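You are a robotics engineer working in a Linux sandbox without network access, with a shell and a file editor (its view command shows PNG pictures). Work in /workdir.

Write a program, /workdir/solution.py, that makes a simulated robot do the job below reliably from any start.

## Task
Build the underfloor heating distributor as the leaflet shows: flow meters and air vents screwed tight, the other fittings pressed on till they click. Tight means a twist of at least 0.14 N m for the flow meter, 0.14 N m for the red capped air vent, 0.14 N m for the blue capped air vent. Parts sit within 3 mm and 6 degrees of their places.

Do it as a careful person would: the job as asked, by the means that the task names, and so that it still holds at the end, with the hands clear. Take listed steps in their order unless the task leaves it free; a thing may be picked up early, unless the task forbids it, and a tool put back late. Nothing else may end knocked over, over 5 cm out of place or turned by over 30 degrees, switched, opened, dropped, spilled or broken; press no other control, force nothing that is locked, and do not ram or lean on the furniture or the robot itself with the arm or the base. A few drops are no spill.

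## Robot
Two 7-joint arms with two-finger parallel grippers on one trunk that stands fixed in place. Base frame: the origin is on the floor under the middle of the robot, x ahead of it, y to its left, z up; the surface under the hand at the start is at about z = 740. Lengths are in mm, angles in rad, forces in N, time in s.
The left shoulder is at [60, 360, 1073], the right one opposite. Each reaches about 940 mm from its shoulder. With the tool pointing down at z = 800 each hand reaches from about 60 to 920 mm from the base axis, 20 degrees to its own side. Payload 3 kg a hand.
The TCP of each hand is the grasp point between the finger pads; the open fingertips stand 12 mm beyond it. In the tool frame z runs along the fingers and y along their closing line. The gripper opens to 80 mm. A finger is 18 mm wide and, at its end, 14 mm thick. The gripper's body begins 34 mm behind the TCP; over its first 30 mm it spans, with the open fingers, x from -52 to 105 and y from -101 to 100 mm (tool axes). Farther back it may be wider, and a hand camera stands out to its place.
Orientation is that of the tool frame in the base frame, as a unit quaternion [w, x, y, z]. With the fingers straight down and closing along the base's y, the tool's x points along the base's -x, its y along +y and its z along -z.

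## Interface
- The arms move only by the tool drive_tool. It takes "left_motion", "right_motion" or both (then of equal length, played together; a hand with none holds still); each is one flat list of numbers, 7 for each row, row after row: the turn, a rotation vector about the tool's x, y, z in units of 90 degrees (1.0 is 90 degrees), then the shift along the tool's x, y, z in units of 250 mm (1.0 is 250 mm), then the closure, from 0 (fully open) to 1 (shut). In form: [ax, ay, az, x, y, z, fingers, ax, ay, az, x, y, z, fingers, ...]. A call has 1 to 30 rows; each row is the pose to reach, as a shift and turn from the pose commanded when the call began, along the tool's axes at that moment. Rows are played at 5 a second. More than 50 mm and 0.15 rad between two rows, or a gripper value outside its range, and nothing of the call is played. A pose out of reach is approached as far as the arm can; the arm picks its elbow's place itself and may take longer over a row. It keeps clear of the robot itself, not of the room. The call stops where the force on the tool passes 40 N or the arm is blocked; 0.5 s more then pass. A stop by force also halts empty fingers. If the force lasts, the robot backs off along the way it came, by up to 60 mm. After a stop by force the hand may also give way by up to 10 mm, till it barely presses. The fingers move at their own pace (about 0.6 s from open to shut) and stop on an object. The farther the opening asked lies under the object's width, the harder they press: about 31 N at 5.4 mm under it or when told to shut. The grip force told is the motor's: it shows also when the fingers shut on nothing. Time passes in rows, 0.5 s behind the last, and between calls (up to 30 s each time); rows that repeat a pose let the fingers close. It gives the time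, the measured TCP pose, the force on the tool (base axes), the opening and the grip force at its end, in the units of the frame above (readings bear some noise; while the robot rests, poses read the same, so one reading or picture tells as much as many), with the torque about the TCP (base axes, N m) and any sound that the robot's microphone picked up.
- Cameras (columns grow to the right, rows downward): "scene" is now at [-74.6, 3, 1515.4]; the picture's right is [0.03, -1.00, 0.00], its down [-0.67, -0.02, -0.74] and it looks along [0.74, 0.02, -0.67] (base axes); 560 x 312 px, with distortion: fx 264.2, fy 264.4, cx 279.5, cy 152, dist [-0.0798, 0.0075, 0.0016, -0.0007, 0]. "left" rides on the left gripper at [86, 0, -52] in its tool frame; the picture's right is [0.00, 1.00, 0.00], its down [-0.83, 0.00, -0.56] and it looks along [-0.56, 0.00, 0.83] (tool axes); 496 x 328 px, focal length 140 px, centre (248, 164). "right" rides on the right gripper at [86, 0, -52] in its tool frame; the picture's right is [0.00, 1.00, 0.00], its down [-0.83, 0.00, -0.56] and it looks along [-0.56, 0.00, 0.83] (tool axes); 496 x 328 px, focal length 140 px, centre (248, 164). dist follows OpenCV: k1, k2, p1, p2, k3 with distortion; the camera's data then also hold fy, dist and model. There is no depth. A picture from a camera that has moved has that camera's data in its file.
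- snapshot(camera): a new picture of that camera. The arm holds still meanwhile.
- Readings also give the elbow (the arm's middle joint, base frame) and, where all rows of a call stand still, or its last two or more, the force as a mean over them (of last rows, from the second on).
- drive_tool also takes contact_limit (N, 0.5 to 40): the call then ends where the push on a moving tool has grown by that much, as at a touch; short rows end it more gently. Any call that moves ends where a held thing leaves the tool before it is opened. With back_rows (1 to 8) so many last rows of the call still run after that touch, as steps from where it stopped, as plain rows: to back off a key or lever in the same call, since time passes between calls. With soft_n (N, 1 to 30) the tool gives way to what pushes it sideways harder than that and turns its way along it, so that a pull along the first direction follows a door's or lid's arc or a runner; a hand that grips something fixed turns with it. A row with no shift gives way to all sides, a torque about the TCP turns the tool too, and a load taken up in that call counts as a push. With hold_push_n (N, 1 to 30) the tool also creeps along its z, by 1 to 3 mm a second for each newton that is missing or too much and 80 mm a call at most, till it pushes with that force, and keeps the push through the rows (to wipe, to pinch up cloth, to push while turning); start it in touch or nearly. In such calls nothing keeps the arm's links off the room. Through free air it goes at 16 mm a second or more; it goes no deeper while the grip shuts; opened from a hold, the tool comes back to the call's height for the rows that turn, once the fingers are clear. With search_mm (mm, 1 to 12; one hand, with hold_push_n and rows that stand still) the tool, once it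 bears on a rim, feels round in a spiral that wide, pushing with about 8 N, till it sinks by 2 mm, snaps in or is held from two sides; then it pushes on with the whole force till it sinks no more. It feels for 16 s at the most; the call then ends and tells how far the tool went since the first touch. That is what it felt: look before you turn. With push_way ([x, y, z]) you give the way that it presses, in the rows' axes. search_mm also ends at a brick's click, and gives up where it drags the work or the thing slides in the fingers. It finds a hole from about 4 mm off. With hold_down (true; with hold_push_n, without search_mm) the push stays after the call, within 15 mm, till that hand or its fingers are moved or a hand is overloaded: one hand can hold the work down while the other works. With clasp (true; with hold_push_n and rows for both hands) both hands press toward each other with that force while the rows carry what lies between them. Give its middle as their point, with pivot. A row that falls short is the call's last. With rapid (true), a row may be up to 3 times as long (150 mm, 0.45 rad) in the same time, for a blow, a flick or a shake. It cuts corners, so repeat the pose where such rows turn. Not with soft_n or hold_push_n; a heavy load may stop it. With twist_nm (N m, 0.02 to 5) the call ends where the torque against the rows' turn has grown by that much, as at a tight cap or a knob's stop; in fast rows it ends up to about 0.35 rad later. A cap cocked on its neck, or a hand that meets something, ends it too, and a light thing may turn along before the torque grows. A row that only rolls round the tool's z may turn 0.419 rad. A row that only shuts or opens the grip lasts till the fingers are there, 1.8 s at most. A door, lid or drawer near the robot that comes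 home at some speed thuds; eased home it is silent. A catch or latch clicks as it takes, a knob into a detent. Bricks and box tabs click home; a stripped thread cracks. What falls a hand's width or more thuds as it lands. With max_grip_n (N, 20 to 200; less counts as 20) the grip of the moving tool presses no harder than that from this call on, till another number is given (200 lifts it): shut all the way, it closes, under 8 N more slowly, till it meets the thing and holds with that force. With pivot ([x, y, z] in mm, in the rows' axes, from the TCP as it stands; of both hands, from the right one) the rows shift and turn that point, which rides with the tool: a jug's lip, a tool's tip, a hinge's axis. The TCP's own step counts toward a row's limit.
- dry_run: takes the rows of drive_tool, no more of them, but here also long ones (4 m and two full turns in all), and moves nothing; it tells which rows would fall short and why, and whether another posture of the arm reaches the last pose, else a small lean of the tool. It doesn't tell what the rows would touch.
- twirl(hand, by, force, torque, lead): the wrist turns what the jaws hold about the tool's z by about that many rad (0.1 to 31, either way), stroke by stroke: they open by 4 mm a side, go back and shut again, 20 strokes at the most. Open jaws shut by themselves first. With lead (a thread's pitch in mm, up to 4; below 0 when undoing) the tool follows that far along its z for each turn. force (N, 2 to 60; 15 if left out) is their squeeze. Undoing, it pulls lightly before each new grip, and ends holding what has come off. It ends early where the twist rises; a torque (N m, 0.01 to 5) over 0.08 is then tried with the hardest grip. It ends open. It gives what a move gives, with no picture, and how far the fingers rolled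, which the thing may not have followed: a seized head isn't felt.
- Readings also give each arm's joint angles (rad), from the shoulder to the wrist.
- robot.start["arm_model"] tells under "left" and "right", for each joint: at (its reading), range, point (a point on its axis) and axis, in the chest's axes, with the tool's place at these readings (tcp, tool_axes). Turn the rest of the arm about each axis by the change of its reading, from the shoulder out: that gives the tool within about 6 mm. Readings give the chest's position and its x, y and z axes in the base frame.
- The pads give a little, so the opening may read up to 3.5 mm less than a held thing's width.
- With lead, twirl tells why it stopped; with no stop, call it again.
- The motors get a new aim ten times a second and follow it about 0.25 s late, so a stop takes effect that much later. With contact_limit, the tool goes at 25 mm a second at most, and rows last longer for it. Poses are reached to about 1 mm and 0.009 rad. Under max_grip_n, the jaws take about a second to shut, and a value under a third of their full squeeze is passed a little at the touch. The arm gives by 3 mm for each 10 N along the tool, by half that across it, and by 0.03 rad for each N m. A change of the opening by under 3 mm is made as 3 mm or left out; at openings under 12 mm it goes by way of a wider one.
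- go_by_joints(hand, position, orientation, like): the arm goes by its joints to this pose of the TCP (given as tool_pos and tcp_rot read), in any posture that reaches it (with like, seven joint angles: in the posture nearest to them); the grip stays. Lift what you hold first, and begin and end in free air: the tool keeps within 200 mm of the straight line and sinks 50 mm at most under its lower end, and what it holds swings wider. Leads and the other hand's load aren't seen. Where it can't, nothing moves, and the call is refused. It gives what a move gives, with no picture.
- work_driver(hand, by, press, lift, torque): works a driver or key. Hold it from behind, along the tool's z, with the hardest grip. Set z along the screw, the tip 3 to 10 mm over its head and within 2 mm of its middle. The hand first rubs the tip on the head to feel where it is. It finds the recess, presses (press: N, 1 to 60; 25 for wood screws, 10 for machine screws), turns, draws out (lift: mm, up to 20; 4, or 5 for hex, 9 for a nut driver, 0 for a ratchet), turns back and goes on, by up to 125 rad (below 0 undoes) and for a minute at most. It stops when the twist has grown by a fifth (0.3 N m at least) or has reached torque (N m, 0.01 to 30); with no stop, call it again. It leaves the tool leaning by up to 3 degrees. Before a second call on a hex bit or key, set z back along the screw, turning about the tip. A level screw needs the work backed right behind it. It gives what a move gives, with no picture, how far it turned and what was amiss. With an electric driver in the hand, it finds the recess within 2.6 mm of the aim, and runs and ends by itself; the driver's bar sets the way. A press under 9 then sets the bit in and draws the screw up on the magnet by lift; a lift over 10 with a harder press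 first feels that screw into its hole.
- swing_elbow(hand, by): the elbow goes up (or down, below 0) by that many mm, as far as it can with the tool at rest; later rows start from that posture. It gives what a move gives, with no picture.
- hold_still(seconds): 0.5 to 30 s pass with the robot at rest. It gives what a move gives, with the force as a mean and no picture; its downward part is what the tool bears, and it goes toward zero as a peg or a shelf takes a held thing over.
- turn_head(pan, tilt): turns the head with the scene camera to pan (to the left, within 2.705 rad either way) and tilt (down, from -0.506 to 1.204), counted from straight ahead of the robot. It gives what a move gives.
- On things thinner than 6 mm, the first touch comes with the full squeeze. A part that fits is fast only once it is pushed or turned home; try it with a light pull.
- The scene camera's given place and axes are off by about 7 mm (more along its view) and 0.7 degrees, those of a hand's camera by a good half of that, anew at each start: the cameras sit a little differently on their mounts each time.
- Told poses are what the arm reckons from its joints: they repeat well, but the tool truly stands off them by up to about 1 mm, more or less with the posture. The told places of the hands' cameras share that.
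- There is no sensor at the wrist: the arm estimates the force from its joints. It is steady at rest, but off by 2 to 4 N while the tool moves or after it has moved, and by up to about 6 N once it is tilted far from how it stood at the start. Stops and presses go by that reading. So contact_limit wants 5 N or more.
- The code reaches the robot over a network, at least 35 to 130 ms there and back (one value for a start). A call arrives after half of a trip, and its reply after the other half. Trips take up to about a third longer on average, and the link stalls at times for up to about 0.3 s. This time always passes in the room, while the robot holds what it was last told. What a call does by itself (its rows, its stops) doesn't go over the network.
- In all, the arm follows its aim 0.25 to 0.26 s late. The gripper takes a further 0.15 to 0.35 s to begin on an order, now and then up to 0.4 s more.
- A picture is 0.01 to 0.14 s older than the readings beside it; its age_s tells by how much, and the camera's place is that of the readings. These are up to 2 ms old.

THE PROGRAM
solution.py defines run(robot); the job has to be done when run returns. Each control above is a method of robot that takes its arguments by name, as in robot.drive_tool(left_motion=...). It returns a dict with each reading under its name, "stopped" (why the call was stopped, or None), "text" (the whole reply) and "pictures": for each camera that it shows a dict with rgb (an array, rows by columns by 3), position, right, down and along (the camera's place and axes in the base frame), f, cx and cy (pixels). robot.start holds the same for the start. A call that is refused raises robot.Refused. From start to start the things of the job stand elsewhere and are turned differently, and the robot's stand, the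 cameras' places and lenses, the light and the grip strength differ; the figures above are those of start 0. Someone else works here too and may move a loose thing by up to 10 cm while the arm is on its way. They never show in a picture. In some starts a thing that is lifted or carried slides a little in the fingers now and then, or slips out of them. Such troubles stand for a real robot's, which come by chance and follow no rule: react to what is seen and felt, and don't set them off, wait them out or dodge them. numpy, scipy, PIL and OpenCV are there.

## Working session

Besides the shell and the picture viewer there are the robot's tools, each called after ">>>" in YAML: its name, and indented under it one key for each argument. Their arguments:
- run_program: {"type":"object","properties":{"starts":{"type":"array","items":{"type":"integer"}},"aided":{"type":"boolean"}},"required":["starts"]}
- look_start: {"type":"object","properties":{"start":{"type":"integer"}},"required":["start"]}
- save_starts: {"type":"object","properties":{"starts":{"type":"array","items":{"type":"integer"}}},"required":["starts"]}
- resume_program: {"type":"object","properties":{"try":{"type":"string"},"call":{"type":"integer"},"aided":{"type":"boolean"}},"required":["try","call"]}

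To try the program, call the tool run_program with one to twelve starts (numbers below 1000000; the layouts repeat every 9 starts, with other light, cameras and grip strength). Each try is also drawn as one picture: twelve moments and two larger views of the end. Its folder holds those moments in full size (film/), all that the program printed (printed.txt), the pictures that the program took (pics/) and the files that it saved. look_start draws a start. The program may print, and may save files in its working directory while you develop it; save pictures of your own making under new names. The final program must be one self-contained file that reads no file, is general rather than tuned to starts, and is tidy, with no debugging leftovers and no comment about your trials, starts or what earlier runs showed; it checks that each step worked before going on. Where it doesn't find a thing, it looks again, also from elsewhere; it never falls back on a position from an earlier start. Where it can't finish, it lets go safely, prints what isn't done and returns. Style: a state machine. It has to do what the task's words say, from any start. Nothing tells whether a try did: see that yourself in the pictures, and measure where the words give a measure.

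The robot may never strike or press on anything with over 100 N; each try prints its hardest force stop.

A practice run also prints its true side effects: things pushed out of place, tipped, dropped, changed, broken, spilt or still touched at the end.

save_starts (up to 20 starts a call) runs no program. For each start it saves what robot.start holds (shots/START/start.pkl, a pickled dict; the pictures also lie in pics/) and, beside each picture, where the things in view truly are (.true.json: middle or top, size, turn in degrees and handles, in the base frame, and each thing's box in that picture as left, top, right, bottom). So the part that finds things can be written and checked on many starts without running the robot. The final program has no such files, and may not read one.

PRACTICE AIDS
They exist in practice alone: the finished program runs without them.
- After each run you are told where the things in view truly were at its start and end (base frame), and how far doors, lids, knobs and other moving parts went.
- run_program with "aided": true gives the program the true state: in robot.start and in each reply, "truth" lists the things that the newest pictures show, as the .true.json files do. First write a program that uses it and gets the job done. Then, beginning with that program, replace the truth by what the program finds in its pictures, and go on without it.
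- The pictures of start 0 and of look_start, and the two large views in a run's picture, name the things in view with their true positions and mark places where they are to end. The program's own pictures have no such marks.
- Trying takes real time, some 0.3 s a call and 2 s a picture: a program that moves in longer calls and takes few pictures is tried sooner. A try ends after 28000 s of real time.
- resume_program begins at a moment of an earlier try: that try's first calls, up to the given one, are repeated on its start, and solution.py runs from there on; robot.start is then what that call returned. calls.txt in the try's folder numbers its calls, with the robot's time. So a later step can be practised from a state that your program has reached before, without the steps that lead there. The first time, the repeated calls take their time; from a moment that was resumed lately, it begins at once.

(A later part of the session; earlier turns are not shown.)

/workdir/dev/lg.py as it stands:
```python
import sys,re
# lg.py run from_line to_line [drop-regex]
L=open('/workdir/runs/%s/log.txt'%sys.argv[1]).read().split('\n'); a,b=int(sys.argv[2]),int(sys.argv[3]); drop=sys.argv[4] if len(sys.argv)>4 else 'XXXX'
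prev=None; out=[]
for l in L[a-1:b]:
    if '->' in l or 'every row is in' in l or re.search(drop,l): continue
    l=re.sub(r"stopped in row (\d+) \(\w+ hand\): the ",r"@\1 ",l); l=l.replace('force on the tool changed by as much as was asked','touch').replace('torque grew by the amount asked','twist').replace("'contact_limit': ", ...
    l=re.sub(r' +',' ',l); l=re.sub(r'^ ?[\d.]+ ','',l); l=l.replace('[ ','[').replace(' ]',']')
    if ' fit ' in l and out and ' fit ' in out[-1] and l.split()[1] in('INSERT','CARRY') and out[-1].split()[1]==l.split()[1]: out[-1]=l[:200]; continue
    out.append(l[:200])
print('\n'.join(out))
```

>>> run_program:
  starts: [38,39,40,41,42,43,44,45,46]
  aided: true

```text
start 38: the program ran to its end; ended at 1389 s after 611 calls; force stops 0; side effects: none; picture: runs/033_start38/film.png
truly, at the start (base frame, mm): red banded manifold bar middle [930.0, 258.0, 778.0], turned -90.0 degrees; blue banded manifold bar middle [930.0, -267.0, 778.0], turned -90.0 degrees; bar clamp middle [560.0, 254.0, 747.0], turned -105.0 degrees; bar clamp middle [564.0, 328.0, 747.0], turned -60.0 degrees; bar clamp middle [689.0, -292.0, 747.0], turned -74.0 degrees; bar clamp middle [631.0, -473.0, 747.0], turned -113.0 degrees; flow meter middle [835.0, 139.0, 769.0], turned -78.0 degrees; flow meter middle [849.0, 243.0, 769.0], turned -121.0 degrees; flow meter middle [848.0, 378.0, 769.0], turned -58.0 degrees; valve actuator middle [828.0, -186.0, 765.0], turned -123.0 degrees; valve actuator middle [738.0, -198.0, 765.0], turned -87.0 degrees; valve actuator middle [858.0, -429.0, 765.0], turned -69.0 degrees; red capped air vent middle [755.0, 197.0, 764.0], turned -126.0 degrees; blue capped air vent middle [650.0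, -234.0, 764.0], turned -88.0 degrees; red dial thermometer middle [801.0, 320.0, 751.0], turned -81.0 degrees; blue dial thermometer middle [795.0, -263.0, 751.0], turned -126.0 degrees
truly, at the end (base frame, mm): red banded manifold bar middle [806.0, -3.0, 820.0], turned -90.0 degrees; blue banded manifold bar middle [710.0, -2.0, 792.0], turned -90.0 degrees; bar clamp middle [806.0, 63.0, 848.0], turned -90.0 degrees; bar clamp middle [710.0, 63.0, 820.0], turned -91.0 degrees; bar clamp middle [710.0, -113.0, 820.0], turned -90.0 degrees; bar clamp middle [806.0, -113.0, 848.0], turned -90.0 degrees; flow meter middle [806.0, -26.0, 870.0], turned -75.0 degrees; flow meter middle [806.0, -74.0, 870.0], turned -126.0 degrees; flow meter middle [806.0, 22.0, 870.0], turned -61.0 degrees; valve actuator middle [710.0, -25.0, 838.0], turned -125.0 degrees; valve actuator middle [710.0, -73.0, 838.0], turned -83.0 degrees; valve actuator middle [710.0, 23.0, 838.0], turned -118.0 degrees; red capped air vent middle [805.0, -156.0, 865.0], turned -114.0 degrees; blue capped air vent middle [709.0, -155.0, 837.0], turned -95.0 degrees; red dial thermometer middle [807.0, 100.0, 851.0], turned -117.0 degrees; blue dial thermometer middle [711.0, 101.0, 823.0], turned -99.0 degrees
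The distributor is built.
robot 1389 s, real 1569 s, 611 calls, 136 pictures

start 39: the program ran to its end; ended at 1387 s after 602 calls; force stops 0; side effects: none; picture: runs/033_start39/film.png
truly, at the start (base frame, mm): red banded manifold bar middle [930.0, 358.0, 778.0], turned -90.0 degrees; blue banded manifold bar middle [930.0, -167.0, 778.0], turned -90.0 degrees; bar clamp middle [603.0, 346.0, 747.0], turned -96.0 degrees; bar clamp middle [620.0, 509.0, 747.0], turned -128.0 degrees; bar clamp middle [670.0, -271.0, 747.0], turned -117.0 degrees; bar clamp middle [586.0, -233.0, 747.0], turned -111.0 degrees; flow meter middle [779.0, 283.0, 769.0], turned -128.0 degrees; flow meter middle [859.0, 424.0, 769.0], turned -93.0 degrees; flow meter middle [857.0, 493.0, 769.0], turned -92.0 degrees; valve actuator middle [824.0, -140.0, 765.0], turned -105.0 degrees; valve actuator middle [764.0, -112.0, 765.0], turned -85.0 degrees; valve actuator middle [833.0, -207.0, 765.0], turned -116.0 degrees; red capped air vent middle [822.0, 215.0, 764.0], turned -112.0 degrees; blue capped air vent middle [692.0, -182.0, 764.0], turned -65.0 degrees; red dial thermometer middle [700.0, 392.0, 751.0], turned -84.0 degrees; blue dial thermometer middle [758.0, -223.0, 751.0], turned -123.0 degrees
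truly, at the end (base frame, mm): red banded manifold bar middle [806.0, 98.0, 820.0], turned -90.0 degrees; blue banded manifold bar middle [710.0, 98.0, 792.0], turned -90.0 degrees; bar clamp middle [710.0, 163.0, 820.0], turned -90.0 degrees; bar clamp middle [806.0, 163.0, 848.0], turned -90.0 degrees; bar clamp middle [806.0, -13.0, 848.0], turned 90.0 degrees; bar clamp middle [710.0, -13.0, 820.0], turned -90.0 degrees; flow meter middle [806.0, 27.0, 870.0], turned -135.0 degrees; flow meter middle [806.0, 75.0, 870.0], turned -95.0 degrees; flow meter middle [806.0, 123.0, 870.0], turned -88.0 degrees; valve actuator middle [710.0, 74.0, 838.0], turned -111.0 degrees; valve actuator middle [710.0, 122.0, 838.0], turned -120.0 degrees; valve actuator middle [710.0, 26.0, 838.0], turned -117.0 degrees; red capped air vent middle [805.0, -55.0, 865.0], turned -86.0 degrees; blue capped air vent middle [709.0, -56.0, 837.0], turned -54.0 degrees; red dial thermometer middle [807.0, 201.0, 851.0], turned -109.0 degrees; blue dial thermometer middle [711.0, 200.0, 823.0], turned -106.0 degrees
The distributor is built.
robot 1387 s, real 1590 s, 602 calls, 132 pictures

start 40: the program ran to its end; ended at 1388 s after 604 calls; force stops 0; side effects: none; picture: runs/033_start40/film.png
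truly, at the start (base frame, mm): red banded manifold bar middle [930.0, 258.0, 778.0], turned -90.0 degrees; blue banded manifold bar middle [930.0, -267.0, 778.0], turned -90.0 degrees; bar clamp middle [693.0, 241.0, 747.0], turned -122.0 degrees; bar clamp middle [655.0, 434.0, 747.0], turned -52.0 degrees; bar clamp middle [579.0, -348.0, 747.0], turned -97.0 degrees; bar clamp middle [748.0, -493.0, 747.0], turned -92.0 degrees; flow meter middle [774.0, 130.0, 769.0], turned -94.0 degrees; flow meter middle [799.0, 226.0, 769.0], turned -103.0 degrees; flow meter middle [836.0, 350.0, 769.0], turned -71.0 degrees; valve actuator middle [775.0, -258.0, 765.0], turned -103.0 degrees; valve actuator middle [839.0, -257.0, 765.0], turned -92.0 degrees; valve actuator middle [860.0, -363.0, 765.0], turned -75.0 degrees; red capped air vent middle [718.0, 168.0, 764.0], turned -60.0 degrees; blue capped air vent middle [753.0, -177.0, 764.0], turned -114.0 degrees; red dial thermometer middle [705.0, 305.0, 751.0], turned -86.0 degrees; blue dial thermometer middle [698.0, -322.0, 751.0], turned -120.0 degrees
truly, at the end (base frame, mm): red banded manifold bar middle [806.0, -2.0, 820.0], turned -90.0 degrees; blue banded manifold bar middle [710.0, -1.0, 792.0], turned -90.0 degrees; bar clamp middle [806.0, 63.0, 848.0], turned -90.0 degrees; bar clamp middle [710.0, 63.0, 820.0], turned -90.0 degrees; bar clamp middle [806.0, -113.0, 848.0], turned -90.0 degrees; bar clamp middle [710.0, -113.0, 820.0], turned -90.0 degrees; flow meter middle [806.0, -74.0, 870.0], turned -90.0 degrees; flow meter middle [806.0, -26.0, 870.0], turned -90.0 degrees; flow meter middle [806.0, 22.0, 870.0], turned -67.0 degrees; valve actuator middle [710.0, -73.0, 838.0],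 turned -98.0 degrees; valve actuator middle [710.0, -25.0, 838.0], turned -93.0 degrees; valve actuator middle [710.0, 23.0, 838.0], turned -120.0 degrees; red capped air vent middle [805.0, -156.0, 865.0], turned -57.0 degrees; blue capped air vent middle [709.0, -155.0, 837.0], turned -111.0 degrees; red dial thermometer middle [806.0, 100.0, 851.0], turned -118.0 degrees; blue dial thermometer middle [711.0, 101.0, 823.0], turned -102.0 degrees
The distributor is built.
robot 1388 s, real 1594 s, 604 calls, 133 pictures

start 41: the program ran to its end; ended at 1440 s after 663 calls; force stops 1, the hardest at 58 N; side effects: none; picture: runs/033_start41/film.png
truly, at the start (base frame, mm): red banded manifold bar middle [930.0, 258.0, 778.0], turned -90.0 degrees; blue banded manifold bar middle [930.0, -267.0, 778.0], turned -90.0 degrees; bar clamp middle [742.0, 324.0, 747.0], turned -109.0 degrees; bar clamp middle [566.0, 419.0, 747.0], turned -61.0 degrees; bar clamp middle [783.0, -399.0, 747.0], turned -89.0 degrees; bar clamp middle [701.0, -395.0, 747.0], turned -80.0 degrees; flow meter middle [790.0, 252.0, 769.0], turned -107.0 degrees; flow meter middle [730.0, 264.0, 769.0], turned -115.0 degrees; flow meter middle [844.0, 387.0, 769.0], turned -98.0 degrees; valve actuator middle [825.0, -209.0, 765.0], turned -83.0 degrees; valve actuator middle [855.0, -295.0, 765.0], turned -77.0 degrees; valve actuator middle [848.0, -357.0, 765.0], turned -98.0 degrees; red capped air vent middle [770.0, 170.0, 764.0], turned -123.0 degrees; blue capped air vent middle [702.0, -276.0, 764.0], turned -104.0 degrees; red dial thermometer middle [824.0, 323.0, 751.0], turned -114.0 degrees; blue dial thermometer middle [639.0, -331.0, 751.0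], turned -110.0 degrees
truly, at the end (base frame, mm): red banded manifold bar middle [806.0, -1.0, 820.0], turned -90.0 degrees; blue banded manifold bar middle [710.0, -2.0, 792.0], turned -90.0 degrees; bar clamp middle [710.0, 63.0, 820.0], turned -90.0 degrees; bar clamp middle [806.0, 63.0, 848.0], turned -90.0 degrees; bar clamp middle [806.0, -113.0, 848.0], turned -90.0 degrees; bar clamp middle [710.0, -113.0, 820.0], turned -90.0 degrees; flow meter middle [806.0, -25.0, 870.0], turned -105.0 degrees; flow meter middle [806.0, -73.0, 870.0], turned -112.0 degrees; flow meter middle [806.0, 23.0, 870.0], turned -104.0 degrees; valve actuator middle [710.0, -73.0, 838.0], turned -99.0 degrees; valve actuator middle [710.0, -25.0, 838.0], turned -76.0 degrees; valve actuator middle [710.0, 23.0, 838.0], turned -134.0 degrees; red capped air vent middle [805.0, -155.0, 865.0], turned -107.0 degrees; blue capped air vent middle [709.0, -155.0, 837.0], turned -88.0 degrees; red dial thermometer middle [807.0, 101.0, 851.0], turned -152.0 degrees; blue dial thermometer middle [711.0, 102.0, 824.0], turned -90.0 degrees
PICK: the fingers met something on their way to the clamp
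PICK: the fingers met something on their way to the clamp
PICK: the fingers met something on their way to the clamp
PICK: the fingers met something on their way to the clamp
PICK: the fingers met something on their way to the clamp
PICK: the fingers met something on their way to the clamp
The distributor is built.
robot 1440 s, real 1666 s, 663 calls, 154 pictures

start 42: the program ran to its end; ended at 1386 s after 587 calls; force stops 0; side effects: none; picture: runs/033_start42/film.png
truly, at the start (base frame, mm): red banded manifold bar middle [930.0, 258.0, 778.0], turned -90.0 degrees; blue banded manifold bar middle [930.0, -267.0, 778.0], turned -90.0 degrees; bar clamp middle [764.0, 291.0, 747.0], turned -62.0 degrees; bar clamp middle [582.0, 432.0, 747.0], turned -127.0 degrees; bar clamp middle [580.0, -295.0, 747.0], turned -69.0 degrees; bar clamp middle [578.0, -406.0, 747.0], turned -124.0 degrees; flow meter middle [767.0, 219.0, 769.0], turned -110.0 degrees; flow meter middle [858.0, 240.0, 769.0], turned -117.0 degrees; flow meter middle [834.0, 345.0, 769.0], turned -95.0 degrees; valve actuator middle [845.0, -200.0, 765.0], turned -102.0 degrees; valve actuator middle [851.0, -265.0, 765.0], turned -65.0 degrees; valve actuator middle [845.0, -428.0, 765.0], turned -97.0 degrees; red capped air vent middle [638.0, 108.0, 764.0], turned -112.0 degrees; blue capped air vent middle [686.0, -231.0, 764.0], turned -82.0 degrees; red dial thermometer middle [683.0, 310.0, 751.0], turned -118.0 degrees; blue dial thermometer middle [801.0, -346.0, 751.0], turned -85.0 degrees
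truly, at the end (base frame, mm): red banded manifold bar middle [806.0, -1.0, 820.0], turned -90.0 degrees; blue banded manifold bar middle [710.0, -2.0, 792.0], turned -90.0 degrees; bar clamp middle [710.0, 63.0, 820.0], turned -90.0 degrees; bar clamp middle [806.0, 63.0, 848.0], turned -90.0 degrees; bar clamp middle [806.0, -113.0, 848.0], turned -90.0 degrees; bar clamp middle [710.0, -113.0, 820.0], turned -90.0 degrees; flow meter middle [806.0, -25.0, 870.0], turned -96.0 degrees; flow meter middle [806.0, -73.0, 870.0], turned -118.0 degrees; flow meter middle [806.0, 23.0, 870.0], turned -102.0 degrees; valve actuator middle [710.0, -73.0, 838.0], turned -103.0 degrees; valve actuator middle [710.0, -25.0, 838.0], turned -68.0 degrees; valve actuator middle [710.0, 23.0, 838.0], turned -126.0 degrees; red capped air vent middle [806.0, -155.0, 865.0], turned -109.0 degrees; blue capped air vent middle [710.0, -155.0, 837.0], turned -135.0 degrees; red dial thermometer middle [806.0, 101.0, 851.0], turned -148.0 degrees; blue dial thermometer middle [711.0, 101.0, 823.0], turned -61.0 degrees
The distributor is built.
robot 1386 s, real 1663 s, 587 calls, 130 pictures

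start 43: the program ran to its end; ended at 1789 s after 888 calls; force stops 1, the hardest at 40 N; side effects: none; picture: runs/033_start43/film.png
truly, at the start (base frame, mm): red banded manifold bar middle [930.0, 259.0, 778.0], turned -90.0 degrees; blue banded manifold bar middle [930.0, -266.0, 778.0], turned -90.0 degrees; bar clamp middle [678.0, 255.0, 747.0], turned -105.0 degrees; bar clamp middle [560.0, 316.0, 747.0], turned -100.0 degrees; bar clamp middle [664.0, -356.0, 747.0], turned -87.0 degrees; bar clamp middle [692.0, -463.0, 747.0], turned -107.0 degrees; flow meter middle [785.0, 198.0, 769.0], turned -87.0 degrees; flow meter middle [839.0, 266.0, 769.0], turned -88.0 degrees; flow meter middle [837.0, 430.0, 769.0], turned -113.0 degrees; valve actuator middle [832.0, -166.0, 765.0], turned -94.0 degrees; valve actuator middle [732.0, -239.0, 765.0], turned -126.0 degrees; valve actuator middle [844.0, -259.0, 765.0], turned -117.0 degrees; red capped air vent middle [726.0, 188.0, 764.0], turned -121.0 degrees; blue capped air vent middle [662.0, -228.0, 764.0], turned -115.0 degrees; red dial thermometer middle [781.0, 317.0, 751.0], turned -105.0 degrees; blue dial thermometer middle [777.0, -330.0, 751.0], turned -106.0 degrees
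truly, at the end (base frame, mm): red banded manifold bar middle [806.0, -1.0, 820.0], turned -90.0 degrees; blue banded manifold bar middle [710.0, -2.0, 792.0], turned -90.0 degrees; bar clamp middle [806.0, 63.0, 848.0], turned -90.0 degrees; bar clamp middle [710.0, 63.0, 820.0], turned -90.0 degrees; bar clamp middle [806.0, -113.0, 848.0], turned -90.0 degrees; bar clamp middle [710.0, -113.0, 820.0], turned -90.0 degrees; flow meter middle [806.0, -25.0, 870.0], turned -62.0 degrees; flow meter middle [806.0, -73.0, 870.0], turned -90.0 degrees; flow meter middle [806.0, 23.0, 870.0], turned -120.0 degrees; valve actuator middle [710.0, -26.0, 838.0], turned -102.0 degrees; valve actuator middle [710.0, -74.0, 838.0], turned -130.0 degrees; valve actuator middle [710.0, 22.0, 838.0], turned -116.0 degrees; red capped air vent middle [805.0, -155.0, 865.0], turned -121.0 degrees; blue capped air vent middle [709.0, -156.0, 837.0], turned -104.0 degrees; red dial thermometer middle [807.0, 101.0, 851.0], turned 180.0 degrees; blue dial thermometer middle [711.0, 101.0, 825.0], turned -88.0 degrees
CARRY: the red thermometer slipped out of the fingers
The blue thermometer is not home yet.
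The blue thermometer is not home yet.
The blue thermometer is not home yet.
The blue thermometer is not home yet.
The blue thermometer is not home yet.
The blue thermometer is not home yet.
The blue thermometer is not home yet.
The blue thermometer is not home yet.
The blue thermometer is not home yet.
The blue thermometer is not home yet.
The blue thermometer is not home yet.
The blue thermometer is not home yet.
The blue thermometer is not home yet.
The blue thermometer is not home yet.
The blue thermometer is not home yet.
The blue thermometer is not home yet.
The blue thermometer is not home yet.
The blue thermometer is not home yet.
The blue thermometer is not home yet.
The blue thermometer is not home yet.
The blue thermometer is not home yet.
The blue thermometer is not home yet.
The blue thermometer is not home yet.
The blue thermometer is not home yet.
The blue thermometer is not home yet.
The distributor is built.
robot 1789 s, real 2084 s, 888 calls, 223 pictures

start 44: the program ran to its end; ended at 333 s after 163 calls; force stops 0; side effects: none; picture: runs/033_start44/film.png
truly, at the start (base frame, mm): red banded manifold bar middle [930.0, 258.0, 778.0], turned -90.0 degrees; blue banded manifold bar middle [930.0, -267.0, 778.0], turned -90.0 degrees; bar clamp middle [569.0, 224.0, 747.0], turned -102.0 degrees; bar clamp middle [818.0, 460.0, 747.0], turned -93.0 degrees; bar clamp middle [568.0, -323.0, 747.0], turned -70.0 degrees; bar clamp middle [653.0, -423.0, 747.0], turned -96.0 degrees; flow meter middle [818.0, 161.0, 769.0], turned -94.0 degrees; flow meter middle [835.0, 232.0, 769.0], turned -86.0 degrees; flow meter middle [847.0, 401.0, 769.0], turned -98.0 degrees; valve actuator middle [787.0, -183.0, 765.0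], turned -91.0 degrees; valve actuator middle [815.0, -255.0, 765.0], turned -72.0 degrees; valve actuator middle [837.0, -432.0, 765.0], turned -69.0 degrees; red capped air vent middle [734.0, 199.0, 764.0], turned -97.0 degrees; blue capped air vent middle [693.0, -244.0, 764.0], turned -90.0 degrees; red dial thermometer middle [854.0, 288.0, 751.0], turned -61.0 degrees; blue dial thermometer middle [772.0, -330.0, 751.0], turned -102.0 degrees
truly, at the end (base frame, mm): red banded manifold bar middle [930.0, 258.0, 778.0], turned -90.0 degrees; blue banded manifold bar middle [968.0, -245.0, 760.0], turned -90.0 degrees; bar clamp middle [569.0, 224.0, 747.0], turned -102.0 degrees; bar clamp middle [818.0, 460.0, 747.0], turned -93.0 degrees; bar clamp middle [568.0, -323.0, 747.0], turned -70.0 degrees; bar clamp middle [653.0, -423.0, 747.0], turned -96.0 degrees; flow meter middle [582.0, 37.0, 769.0], turned -94.0 degrees; flow meter middle [835.0, 232.0, 769.0], turned -86.0 degrees; flow meter middle [847.0, 401.0, 769.0], turned -98.0 degrees; valve actuator middle [582.0, -146.0, 765.0], turned -90.0 degrees; valve actuator middle [582.0, -236.0, 765.0], turned -78.0 degrees; valve actuator middle [837.0, -432.0, 765.0], turned -69.0 degrees; red capped air vent middle [577.0, 130.0, 764.0], turned -68.0 degrees; blue capped air vent middle [693.0, -244.0, 764.0], turned -90.0 degrees; red dial thermometer middle [854.0, 288.0, 751.0], turned -61.0 degrees; blue dial thermometer middle [772.0, -330.0, 751.0], turned -102.0 degrees
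CARRY: the blue bar slipped out of the fingers
Giving up: no way to take the blue bar to its place.
Not fitted: blue bar, red bar, clamp, clamp, clamp, clamp, flow meter, flow meter, flow meter, actuator, actuator, actuator, blue vent, red vent, red thermometer, blue thermometer, red wheel, blue wheel.
robot 333 s, real 351 s, 163 calls, 55 pictures

start 45: the program ran to its end; ended at 1405 s after 617 calls; force stops 0; side effects: none; picture: runs/033_start45/film.png
truly, at the start (base frame, mm): red banded manifold bar middle [930.0, 258.0, 778.0], turned -90.0 degrees; blue banded manifold bar middle [930.0, -267.0, 778.0], turned -90.0 degrees; bar clamp middle [566.0, 288.0, 747.0], turned -123.0 degrees; bar clamp middle [606.0, 342.0, 747.0], turned -94.0 degrees; bar clamp middle [598.0, -376.0, 747.0], turned -52.0 degrees; bar clamp middle [744.0, -388.0, 747.0], turned -95.0 degrees; flow meter middle [729.0, 214.0, 769.0], turned -76.0 degrees; flow meter middle [835.0, 234.0, 769.0], turned -120.0 degrees; flow meter middle [856.0, 337.0, 769.0], turned -126.0 degrees; valve actuator middle [847.0, -238.0, 765.0], turned -81.0 degrees; valve actuator middle [746.0, -205.0, 765.0], turned -112.0 degrees; valve actuator middle [857.0, -348.0, 765.0], turned -60.0 degrees; red capped air vent middle [764.0, 160.0, 764.0], turned -65.0 degrees; blue capped air vent middle [833.0, -167.0, 764.0], turned -117.0 degrees; red dial thermometer middle [730.0, 291.0, 751.0], turned -97.0 degrees; blue dial thermometer middle [734.0, -290.0, 751.0], turned -63.0 degrees
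truly, at the end (base frame, mm): red banded manifold bar middle [806.0, -1.0, 820.0], turned -90.0 degrees; blue banded manifold bar middle [710.0, -1.0, 792.0], turned -90.0 degrees; bar clamp middle [710.0, 63.0, 820.0], turned -90.0 degrees; bar clamp middle [806.0, 63.0, 848.0], turned -90.0 degrees; bar clamp middle [710.0, -113.0, 820.0], turned -90.0 degrees; bar clamp middle [806.0, -113.0, 848.0], turned -90.0 degrees; flow meter middle [806.0, -25.0, 870.0], turned -58.0 degrees; flow meter middle [806.0, -73.0, 870.0], turned -110.0 degrees; flow meter middle [806.0, 23.0, 870.0], turned -129.0 degrees; valve actuator middle [710.0, -72.0, 838.0], turned -88.0 degrees; valve actuator middle [710.0, -24.0, 838.0], turned -147.0 degrees; valve actuator middle [710.0, 24.0, 838.0], turned -107.0 degrees; red capped air vent middle [805.0, -155.0, 865.0], turned -70.0 degrees; blue capped air vent middle [709.0, -154.0, 837.0], turned -139.0 degrees; red dial thermometer middle [807.0, 101.0, 851.0], turned -121.0 degrees; blue dial thermometer middle [711.0, 102.0, 823.0], turned -32.0 degrees
The distributor is built.
robot 1405 s, real 1621 s, 617 calls, 131 pictures

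start 46: the program ran to its end; ended at 1334 s after 565 calls; force stops 2, the hardest at 40 N; side effects: none; picture: runs/033_start46/film.png
truly, at the start (base frame, mm): red banded manifold bar middle [930.0, 258.0, 778.0], turned -90.0 degrees; blue banded manifold bar middle [930.0, -267.0, 778.0], turned -90.0 degrees; bar clamp middle [681.0, 322.0, 747.0], turned -118.0 degrees; bar clamp middle [687.0, 383.0, 747.0], turned -119.0 degrees; bar clamp middle [598.0, -257.0, 747.0], turned -86.0 degrees; bar clamp middle [596.0, -377.0, 747.0], turned -115.0 degrees; flow meter middle [724.0, 259.0, 769.0], turned -112.0 degrees; flow meter middle [860.0, 299.0, 769.0], turned -88.0 degrees; flow meter middle [841.0, 362.0, 769.0], turned -109.0 degrees; valve actuator middle [754.0, -202.0, 765.0], turned -108.0 degrees; valve actuator middle [839.0, -314.0, 765.0], turned -112.0 degrees; valve actuator middle [843.0, -381.0, 765.0], turned -66.0 degrees; red capped air vent middle [841.0, 179.0, 764.0], turned -54.0 degrees; blue capped air vent middle [676.0, -242.0, 764.0], turned -112.0 degrees; red dial thermometer middle [759.0, 330.0, 751.0], turned -90.0 degrees; blue dial thermometer middle [664.0, -300.0, 751.0], turned -83.0 degrees
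truly, at the end (base frame, mm): red banded manifold bar middle [806.0, -3.0, 820.0], turned -90.0 degrees; blue banded manifold bar middle [710.0, -1.0, 792.0], turned -90.0 degrees; bar clamp middle [806.0, 63.0, 848.0], turned -90.0 degrees; bar clamp middle [710.0, 63.0, 820.0], turned -90.0 degrees; bar clamp middle [710.0, -113.0, 820.0], turned -90.0 degrees; bar clamp middle [806.0, -113.0, 848.0], turned -90.0 degrees; flow meter middle [806.0, -26.0, 870.0], turned -101.0 degrees; flow meter middle [806.0, -74.0, 870.0], turned -120.0 degrees; flow meter middle [806.0, 22.0, 870.0], turned -100.0 degrees; valve actuator middle [710.0, -72.0, 838.0], turned -132.0 degrees; valve actuator middle [710.0, -24.0, 838.0], turned -116.0 degrees; valve actuator middle [710.0, 24.0, 838.0], turned -61.0 degrees; red capped air vent middle [805.0, -156.0, 865.0], turned -51.0 degrees; blue capped air vent middle [709.0, -154.0, 837.0], turned -110.0 degrees; red dial thermometer middle [807.0, 100.0, 851.0], turned -123.0 degrees; blue dial thermometer middle [711.0, 102.0, 823.0], turned -58.0 degrees
The distributor is built.
robot 1334 s, real 1558 s, 565 calls, 124 pictures
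```

```bash
cd /workdir/dev; n=$(grep -n "MOVE.*blue bar" ../runs/033_start44/log.txt | head -1| cut -d: -f1); python3 lg.py 033_start44 $((n)) $((n+75)) "FIND +fit|FIND +drive" | cut -c1-200 | head -50; for r in 41 43 46; do echo == $r; grep -n "force on the tool passed\|40 N\|blocked" ../runs/033_start$r/log.txt | cut -c1-260; done
```

```text
c106 PLAN MOVE right blue bar [930.6 -289.9 765.9] tilt 0.0 yaw -0.3 pick [928. -264.8 781.4][-82.1 -13.8 31.] place [709.6 -1. 799.2][-90. -16. 0.] slot score -2.8 joints [-0.152, 0.405, 0.347, 2.316
c107 AIM drive r 22 [663.5 -1.1 826.5] [-90. -16.4 0.2] o 60.6 F [-1.1, -0.3, 0.4] Tz 0.04 
c108 AIM look 40 blue banded ma [930.0, -267.0] z748.0 tilt 0 yaw -90.0
c109 AIM drive r 5 [709.5 -1. 825.5] [-89.9 -15.9 -0.3] o 60.6 F [-0.7, 0.1, 1.3] Tz 0.04 
c110 AIM look 41 blue banded ma [930.0, -267.0] z748.0 tilt 0 yaw -90.0
c110 AIM fit board [757.8 -25. 739.9] tilt 0.0 yaw -0.0 moved [0.2 0. 0.] n 439 share 0.75 2
c111 PICK drive r 13 [893.7 -268.5 846.5] [-88.3 -3.2 30.4] o 60.6 F [-0.7, 2.1, -0.3] Tz 0.0 
c112 PICK look 42 blue banded ma [930.0, -267.0] z748.0 tilt 0 yaw -90.0
c112 PICK fit blue bar [930. -290.4 765.9] tilt 0.0 yaw 0.0 moved [-0.6 -0.5 0.] n 363 share 0.81 1
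c113 PICK drive r 8 {cl8.0} [927.1 -264.5 781.8] [-87.8 -3.3 29.8] o 60.6 F [-0.2, 2.2, 0.2] Tz 0.04 
c114 PICK look 43 blue banded ma [930.0, -267.0] z748.0 tilt 0 yaw -90.0
c114 PICK fit blue bar [929.9 -290.9 765.9] tilt 0.0 yaw -0.2 moved [-0.1 -0.5 0.] n 186 share 0.51 1
c115 PICK drive r 2 {g200} [927.5 -263.9 783.3] [-87.9 -3.5 29.9] o 43.2 F [-0.1, 2.3, 3.0] Tz -0.02 
c116 PICK drive r 6 [927. -264.4 783.6] [-84.5 -9.3 30.1] o 31.9 F [-0.7, 2.7, 1.3] Tz 0.17 ['@6 held thing left the tool']
c117 PICK drive r 1 [924.5 -263.9 786.8] [-82.2 -12.2 30.8] o 31.9 F [-0.8, 1.6, -0.4] Tz 0.0 
c117 PICK hold [-28.4 0. 7.3] planned [-28.3 -5.4 7.4]
c118 CARRY drive r 19 [879.3 -212.8 888.] [-83.2 -14.8 24.8] o 0.0 F [-2.2, 1.2, 0.1] Tz 0.1 ['@7 held thing left the tool']
c118 CARRY TROUBLE
c119 RECOVER drive r 2 [879.5 -212.7 888.4] [-83.2 -14.8 24.8] o 46.4 F [-1.4, 1.7, 0.1] Tz 0.07 
c120 RECOVER drive r 4 [879.5 -212.7 888.4] [-83.2 -14.8 24.8] o 46.4 F [-1.4, 1.7, 0.1] Tz 0.1 
c122 FIND look 44
c124 FIND look 45
c126 FIND look 46
c127 PLAN drive r 16 [449.7 -480.7 948.3] [0.1 -0.1 0.] o 80.0 F [-0.3, 1.0, 0.1] Tz -0.01 
c128 PLAN drive l 4 [419.1 480.1 1040.2] [0.2 -0.1 -0.1] o 79.8 F [0.0, -2.4, -1.6] Tz 0.04 
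c129 PLAN go_by_joints time: 250.2 | left_tool_pos: [523.9, 288.8, 1043.3] | left_tcp_rot: [0.0, 0.0, 1.0, 0.001] | left_wrist_force: [-0.6, -1.2, 0.0] | left_ft_torque: [0.08, -0.1, 0.0] | left_openi
c130 PLAN drive l 12 [450.1 480.8 949.3] [-0.1 0.1 -0.1] o 79.8 F [0.3, -1.8, -0.3] Tz -0.24 
c131 PLAN drive r 4 [420.2 -481. 1039.6] [0. -0.1 0.] o 80.0 F [0.7, 0.4, 0.8] Tz 0.01 
c132 PLAN go_by_joints time: 257.0 | left_tool_pos: [450.2, 480.3, 949.9] | left_tcp_rot: [0.001, 0.001, 1.0, -0.001] | left_wrist_force: [-0.9, -1.3, -0.8] | left_ft_torque: [0.18, -0.17, -0.07] | le
c134 FIND look 47
c136 FIND look 48
c138 FIND look 49
c139 PLAN drive r 15 [450.6 -477.8 948.6] [-0. 0.1 0.2] o 80.0 F [-0.5, 1.0, 0.1] Tz -0.06 
c140 PLAN drive l 4 [419.9 480.7 1039.8] [-0.1 0.2 -0.1] o 79.8 F [-1.3, 0.5, -0.8] Tz -0.11 
c141 PLAN go_by_joints time: 277.3 | left_tool_pos: [523.3, 290.7, 1042.7] | left_tcp_rot: [0.002, 0.002, 1.0, 0.0] | left_wrist_force: [-1.7, 0.7, -1.6] | left_ft_torque: [-0.16, -0.23, -0.07] | left
c142 PLAN drive l 12 [449.7 478.7 951.] [0.2 -0.2 -0.1] o 79.8 F [-0.2, -0.7, 0.2] Tz 0.06 
c143 PLAN drive r 4 [420. -478.4 1040.6] [-0. 0.2 0.2] o 80.0 F [0.2, 0.2, 0.6] Tz -0.07 
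c144 PLAN go_by_joints time: 284.1 | left_tool_pos: [449.8, 479.1, 950.9] | left_tcp_rot: [-0.002, -0.002, 1.0, -0.001] | left_wrist_force: [-0.1, -1.7, 1.4] | left_ft_torque: [0.14, -0.11, -0.05] | l
c146 FIND look 50
c148 FIND look 51
c150 FIND look 52
== 41
986: 1336.8 c608 PRESS       drive r 14 {'contact_limit': 32} [712.2 101.3 828.5] [74.5  0.3 -0. ] o 32.8 F [-10.7, -3.8, 8.8] Tz -0.38 ['heard: snap', 'stopped in row 7 (right hand): the force on the tool passed its limit at 58 N (the readings are from after 
== 43
187:  248.2 c119 PICK        drive l 6  [926.4 260.1 785. ] [ 80.7 -15.1 -32.8] o 32.1 F [1.8, 2.4, 1.0] Tz -0.05 ['stopped in row 3 (left hand): the force on the tool passed its limit at 40 N (the readings are from after the stop)']
== 46
104:  158.4 c77 PICK        drive r 6  [ 925.9 -265.6  783.4] [-84.6  -9.6  30. ] o 32.1 F [-0.5, 2.1, -3.2] Tz -0.21 ['stopped in row 5 (right hand): the force on the tool passed its limit at 40 N (the readings are from after the stop)']
165:  220.0 c107 PICK        drive l 6  [926.7 258.8 785.8] [ 78.7 -16.9 -33.4] o 32.1 F [1.4, -1.1, 3.6] Tz -0.32 ['stopped in row 6 (left hand): the force on the tool passed its limit at 40 N (the readings are from after the stop)']
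```

```bash
cd /workdir/dev; n=$(grep -n "TROUBLE" ../runs/033_start41/log.txt | head -1| cut -d: -f1); python3 lg.py 033_start41 $((n-16)) $((n+110)) "AIM|dry_run" | cut -c1-200
```

```text
c166 LAY look 56 bar clamp [586.0, 268.0] z740.0 tilt 0 yaw -121.0
c166 LAY fit clamp [588. 274.1 740.3] tilt 0.0 yaw 160.1 moved [3.9 -1. 0.] n 62 share 0.35 1
c167 PLAN MOVE left clamp [584.1 275.1 740.3] tilt 0.0 yaw 164.7 pick [584.1 275.1 757.3][-15.3 0. 0.] place [710.8 62.5 829.3][-0. -0. 0.] slot score 3.8 joints [-0.01, 0.353, 0.155, 2.346, -0.115, 0
c172 PICK drive l 11 [585.1 275.7 826.1] [-15.4 -0.1 -0.1] o 34.3 F [-0.5, -2.4, -1.0] Tz -0.06 
c173 PICK look 59 bar clamp [586.0, 268.0] z740.0 tilt 0 yaw -121.0
c173 PICK fit clamp [587.6 273.8 740.3] tilt 0.0 yaw 161.8 moved [3.5 -1.3 0.] n 62 share 0.27 1
c174 PICK drive l 8 {cl8.0} [584.9 275. 766.3] [-15.4 -0.1 -0.1] o 34.3 F [-1.7, -3.7, 2.3] Tz 0.0 ['@7 touch']
c174 PICK TROUBLE
c175 RECOVER drive l 5 [583.7 275.1 823.8] [-15.4 -0.1 -0.1] o 34.3 F [-0.7, -2.5, -0.4] Tz -0.03 
c176 RECOVER look 60 bar clamp [586.0, 268.0] z740.0 tilt 0 yaw -121.0
c176 RECOVER fit clamp [587.3 273.2 740.3] tilt 0.0 yaw 159.4 moved [3.2 -1.9 0.] n 62 share 0.32 1
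c177 PLAN MOVE left clamp [584.1 275.1 740.3] tilt 0.0 yaw 164.7 pick [584.1 275.1 757.3][-15.3 0. 0.] place [710.8 62.5 829.3][-0. -0. 0.] slot score 3.8 joints [0.056, 0.386, 0.098, 2.285, -0.079, 0
c182 PICK drive l 11 [584.5 275.1 824.1] [-15.1 0.3 0.2] o 34.3 F [0.4, -1.9, 0.2] Tz 0.08 
c183 PICK look 63 bar clamp [586.0, 268.0] z740.0 tilt 0 yaw -121.0
c183 PICK fit clamp [587.4 273.8 740.3] tilt 0.0 yaw 160.8 moved [3.3 -1.4 0.] n 62 share 0.27 1
c184 PICK drive l 8 {cl8.0} [583.5 275.1 766.3] [-15.6 -0.2 -0.] o 34.3 F [-0.6, -1.6, 1.2] Tz 0.0 ['@7 touch']
c184 PICK TROUBLE
c185 RECOVER drive l 5 [583.6 275. 824.1] [-15.6 -0.2 0.1] o 34.3 F [-2.2, -1.3, 0.7] Tz -0.2 
c186 RECOVER look 64 bar clamp [586.0, 268.0] z740.0 tilt 0 yaw -121.0
c186 RECOVER fit clamp [587.9 273.7 740.3] tilt 0.0 yaw 161.5 moved [3.8 -1.4 0.] n 62 share 0.29 1
c187 PLAN MOVE left clamp [584.1 275.1 740.3] tilt 0.0 yaw 164.7 pick [584.1 275.1 757.3][-15.3 0. 0.] place [710.8 62.5 829.3][-0. -0. 0.] slot score 3.8 joints [0.059, 0.384, 0.094, 2.285, -0.08, 0.
c192 PICK drive l 11 [583.9 275.4 824.3] [-15.3 0.1 -0.2] o 34.3 F [-0.3, -2.9, -1.0] Tz -0.02 
c193 PICK look 67 bar clamp [586.0, 268.0] z740.0 tilt 0 yaw -121.0
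c193 PICK fit clamp [587.9 273.6 740.3] tilt 0.0 yaw 161.2 moved [3.8 -1.6 0.] n 62 share 0.31 1
c194 PICK drive l 8 {cl8.0} [584.4 275.2 766.2] [-15.3 -0.3 -0.] o 34.3 F [-2.0, -1.0, 0.3] Tz -0.11 ['@7 touch']
c194 PICK TROUBLE
c195 RECOVER drive l 5 [584.1 275.1 823.8] [-15.3 -0.4 0.1] o 34.3 F [-0.7, -1.4, 0.6] Tz -0.08 
c196 RECOVER look 68 bar clamp [586.0, 267.0] z740.0 tilt 0 yaw -122.0
c196 RECOVER fit clamp [587.8 274.1 740.3] tilt 0.0 yaw 162.5 moved [3.7 -1. 0.] n 62 share 0.29 1
c197 PLAN MOVE left clamp [584.1 275.1 740.3] tilt 0.0 yaw 164.7 pick [584.1 275.1 757.3][-15.3 0. 0.] place [710.8 62.5 829.3][-0. -0. 0.] slot score 3.8 joints [0.063, 0.386, 0.093, 2.281, -0.079, 0
c202 PICK drive l 11 [583.7 275. 823.1] [-15.3 0.2 -0.1] o 34.3 F [-1.0, -0.1, -0.5] Tz 0.07 
c203 PICK look 71 bar clamp [586.0, 267.0] z740.0 tilt 0 yaw -122.0
c203 PICK fit clamp [588.2 274. 740.3] tilt 0.0 yaw 162.3 moved [4.1 -1.1 0.] n 62 share 0.24 1
c204 PICK drive l 8 {cl8.0} [584.7 275.3 766.1] [-15.3 0.3 -0.2] o 34.3 F [-0.9, -0.4, 1.3] Tz -0.07 ['@8 touch']
c204 PICK TROUBLE
c205 RECOVER drive l 5 [584.5 275.4 823.9] [-15.3 0.2 -0.1] o 34.3 F [0.3, -1.3, 0.8] Tz 0.01 
c206 RECOVER look 72 bar clamp [587.0, 267.0] z740.0 tilt 0 yaw -122.0
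c206 RECOVER fit clamp [588.9 273.7 740.3] tilt 0.0 yaw 162.9 moved [4.8 -1.4 0.] n 62 share 0.24 1
c207 PLAN MOVE left clamp [584.1 275.1 740.3] tilt 0.0 yaw 164.7 pick [584.1 275.1 757.3][-15.3 0. 0.] place [710.8 62.5 829.3][-0. -0. 0.] slot score 3.8 joints [0.058, 0.386, 0.096, 2.286, -0.073, 0
c212 PICK drive l 11 [584.4 275.7 823.6] [-15.2 0.2 0.1] o 34.3 F [1.7, -2.4, 1.2] Tz -0.05 
c213 PICK look 75 bar clamp [587.0, 267.0] z740.0 tilt 0 yaw -122.0
c213 PICK fit clamp [588.3 273.2 740.3] tilt 0.0 yaw 161.6 moved [4.2 -2. 0.] n 62 share 0.29 1
c214 PICK drive l 8 {cl8.0} [583.9 274.7 766.1] [-15.2 0.1 0.] o 34.3 F [1.3, 0.3, 3.1] Tz 0.09 ['@8 touch']
c214 PICK TROUBLE
c215 RECOVER drive l 5 [583.5 274.5 824.] [-15.2 0.1 0.1] o 34.3 F [0.4, -1.2, 0.4] Tz -0.15 
c216 RECOVER look 76 bar clamp [587.0, 267.0] z740.0 tilt 0 yaw -122.0
c216 RECOVER fit clamp [588.4 273.4 740.3] tilt 0.0 yaw 162.3 moved [4.3 -1.7 0.] n 62 share 0.24 1
c217 PLAN MOVE left clamp [584.1 275.1 740.3] tilt 0.0 yaw 164.7 pick [584.1 275.1 757.3][-15.3 0. 0.] place [710.8 62.5 829.3][-0. -0. 0.] slot score 3.8 joints [0.065, 0.384, 0.089, 2.288, -0.079, 0
c222 PICK drive l 11 [585.3 276.4 823.6] [-15.1 0.2 -0.4] o 34.3 F [-0.9, -2.2, -0.8] Tz -0.04 
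c223 PICK look 79 bar clamp [587.0, 267.0] z740.0 tilt 0 yaw -122.0
c223 PICK fit clamp [588.6 273.4 740.3] tilt 0.0 yaw 162.4 moved [4.4 -1.7 0.] n 62 share 0.26 1
c224 PICK drive l 8 {cl8.0} [583.8 275.1 766.4] [-15.6 0.1 0.] o 34.3 F [-1.0, -3.3, 0.9] Tz -0.11 ['@7 touch']
c224 PICK TROUBLE
c225 RECOVER drive l 5 [584.1 274.6 824.1] [-15.6 0.1 0.1] o 34.3 F [-0.8, 0.0, -1.7] Tz -0.07 
c226 RECOVER look 80 bar clamp [587.0, 266.0] z740.0 tilt 0 yaw -122.0
c226 RECOVER fit clamp [588.4 273.2 740.3] tilt 0.0 yaw 162.6 moved [4.3 -1.9 0.] n 62 share 0.24 1
c227 PLAN MOVE left clamp [584.1 275.1 740.3] tilt 0.0 yaw 164.7 pick [584.1 275.1 757.3][-15.3 0. 0.] place [710.8 62.5 829.3][-0. -0. 0.] slot score 3.8 joints [0.063, 0.384, 0.091, 2.286, -0.077, 0
c232 PICK drive l 11 [583.9 275.1 824.6] [-15.3 -0.1 -0.1] o 34.3 F [0.0, -0.3, 0.0] Tz -0.12 
```

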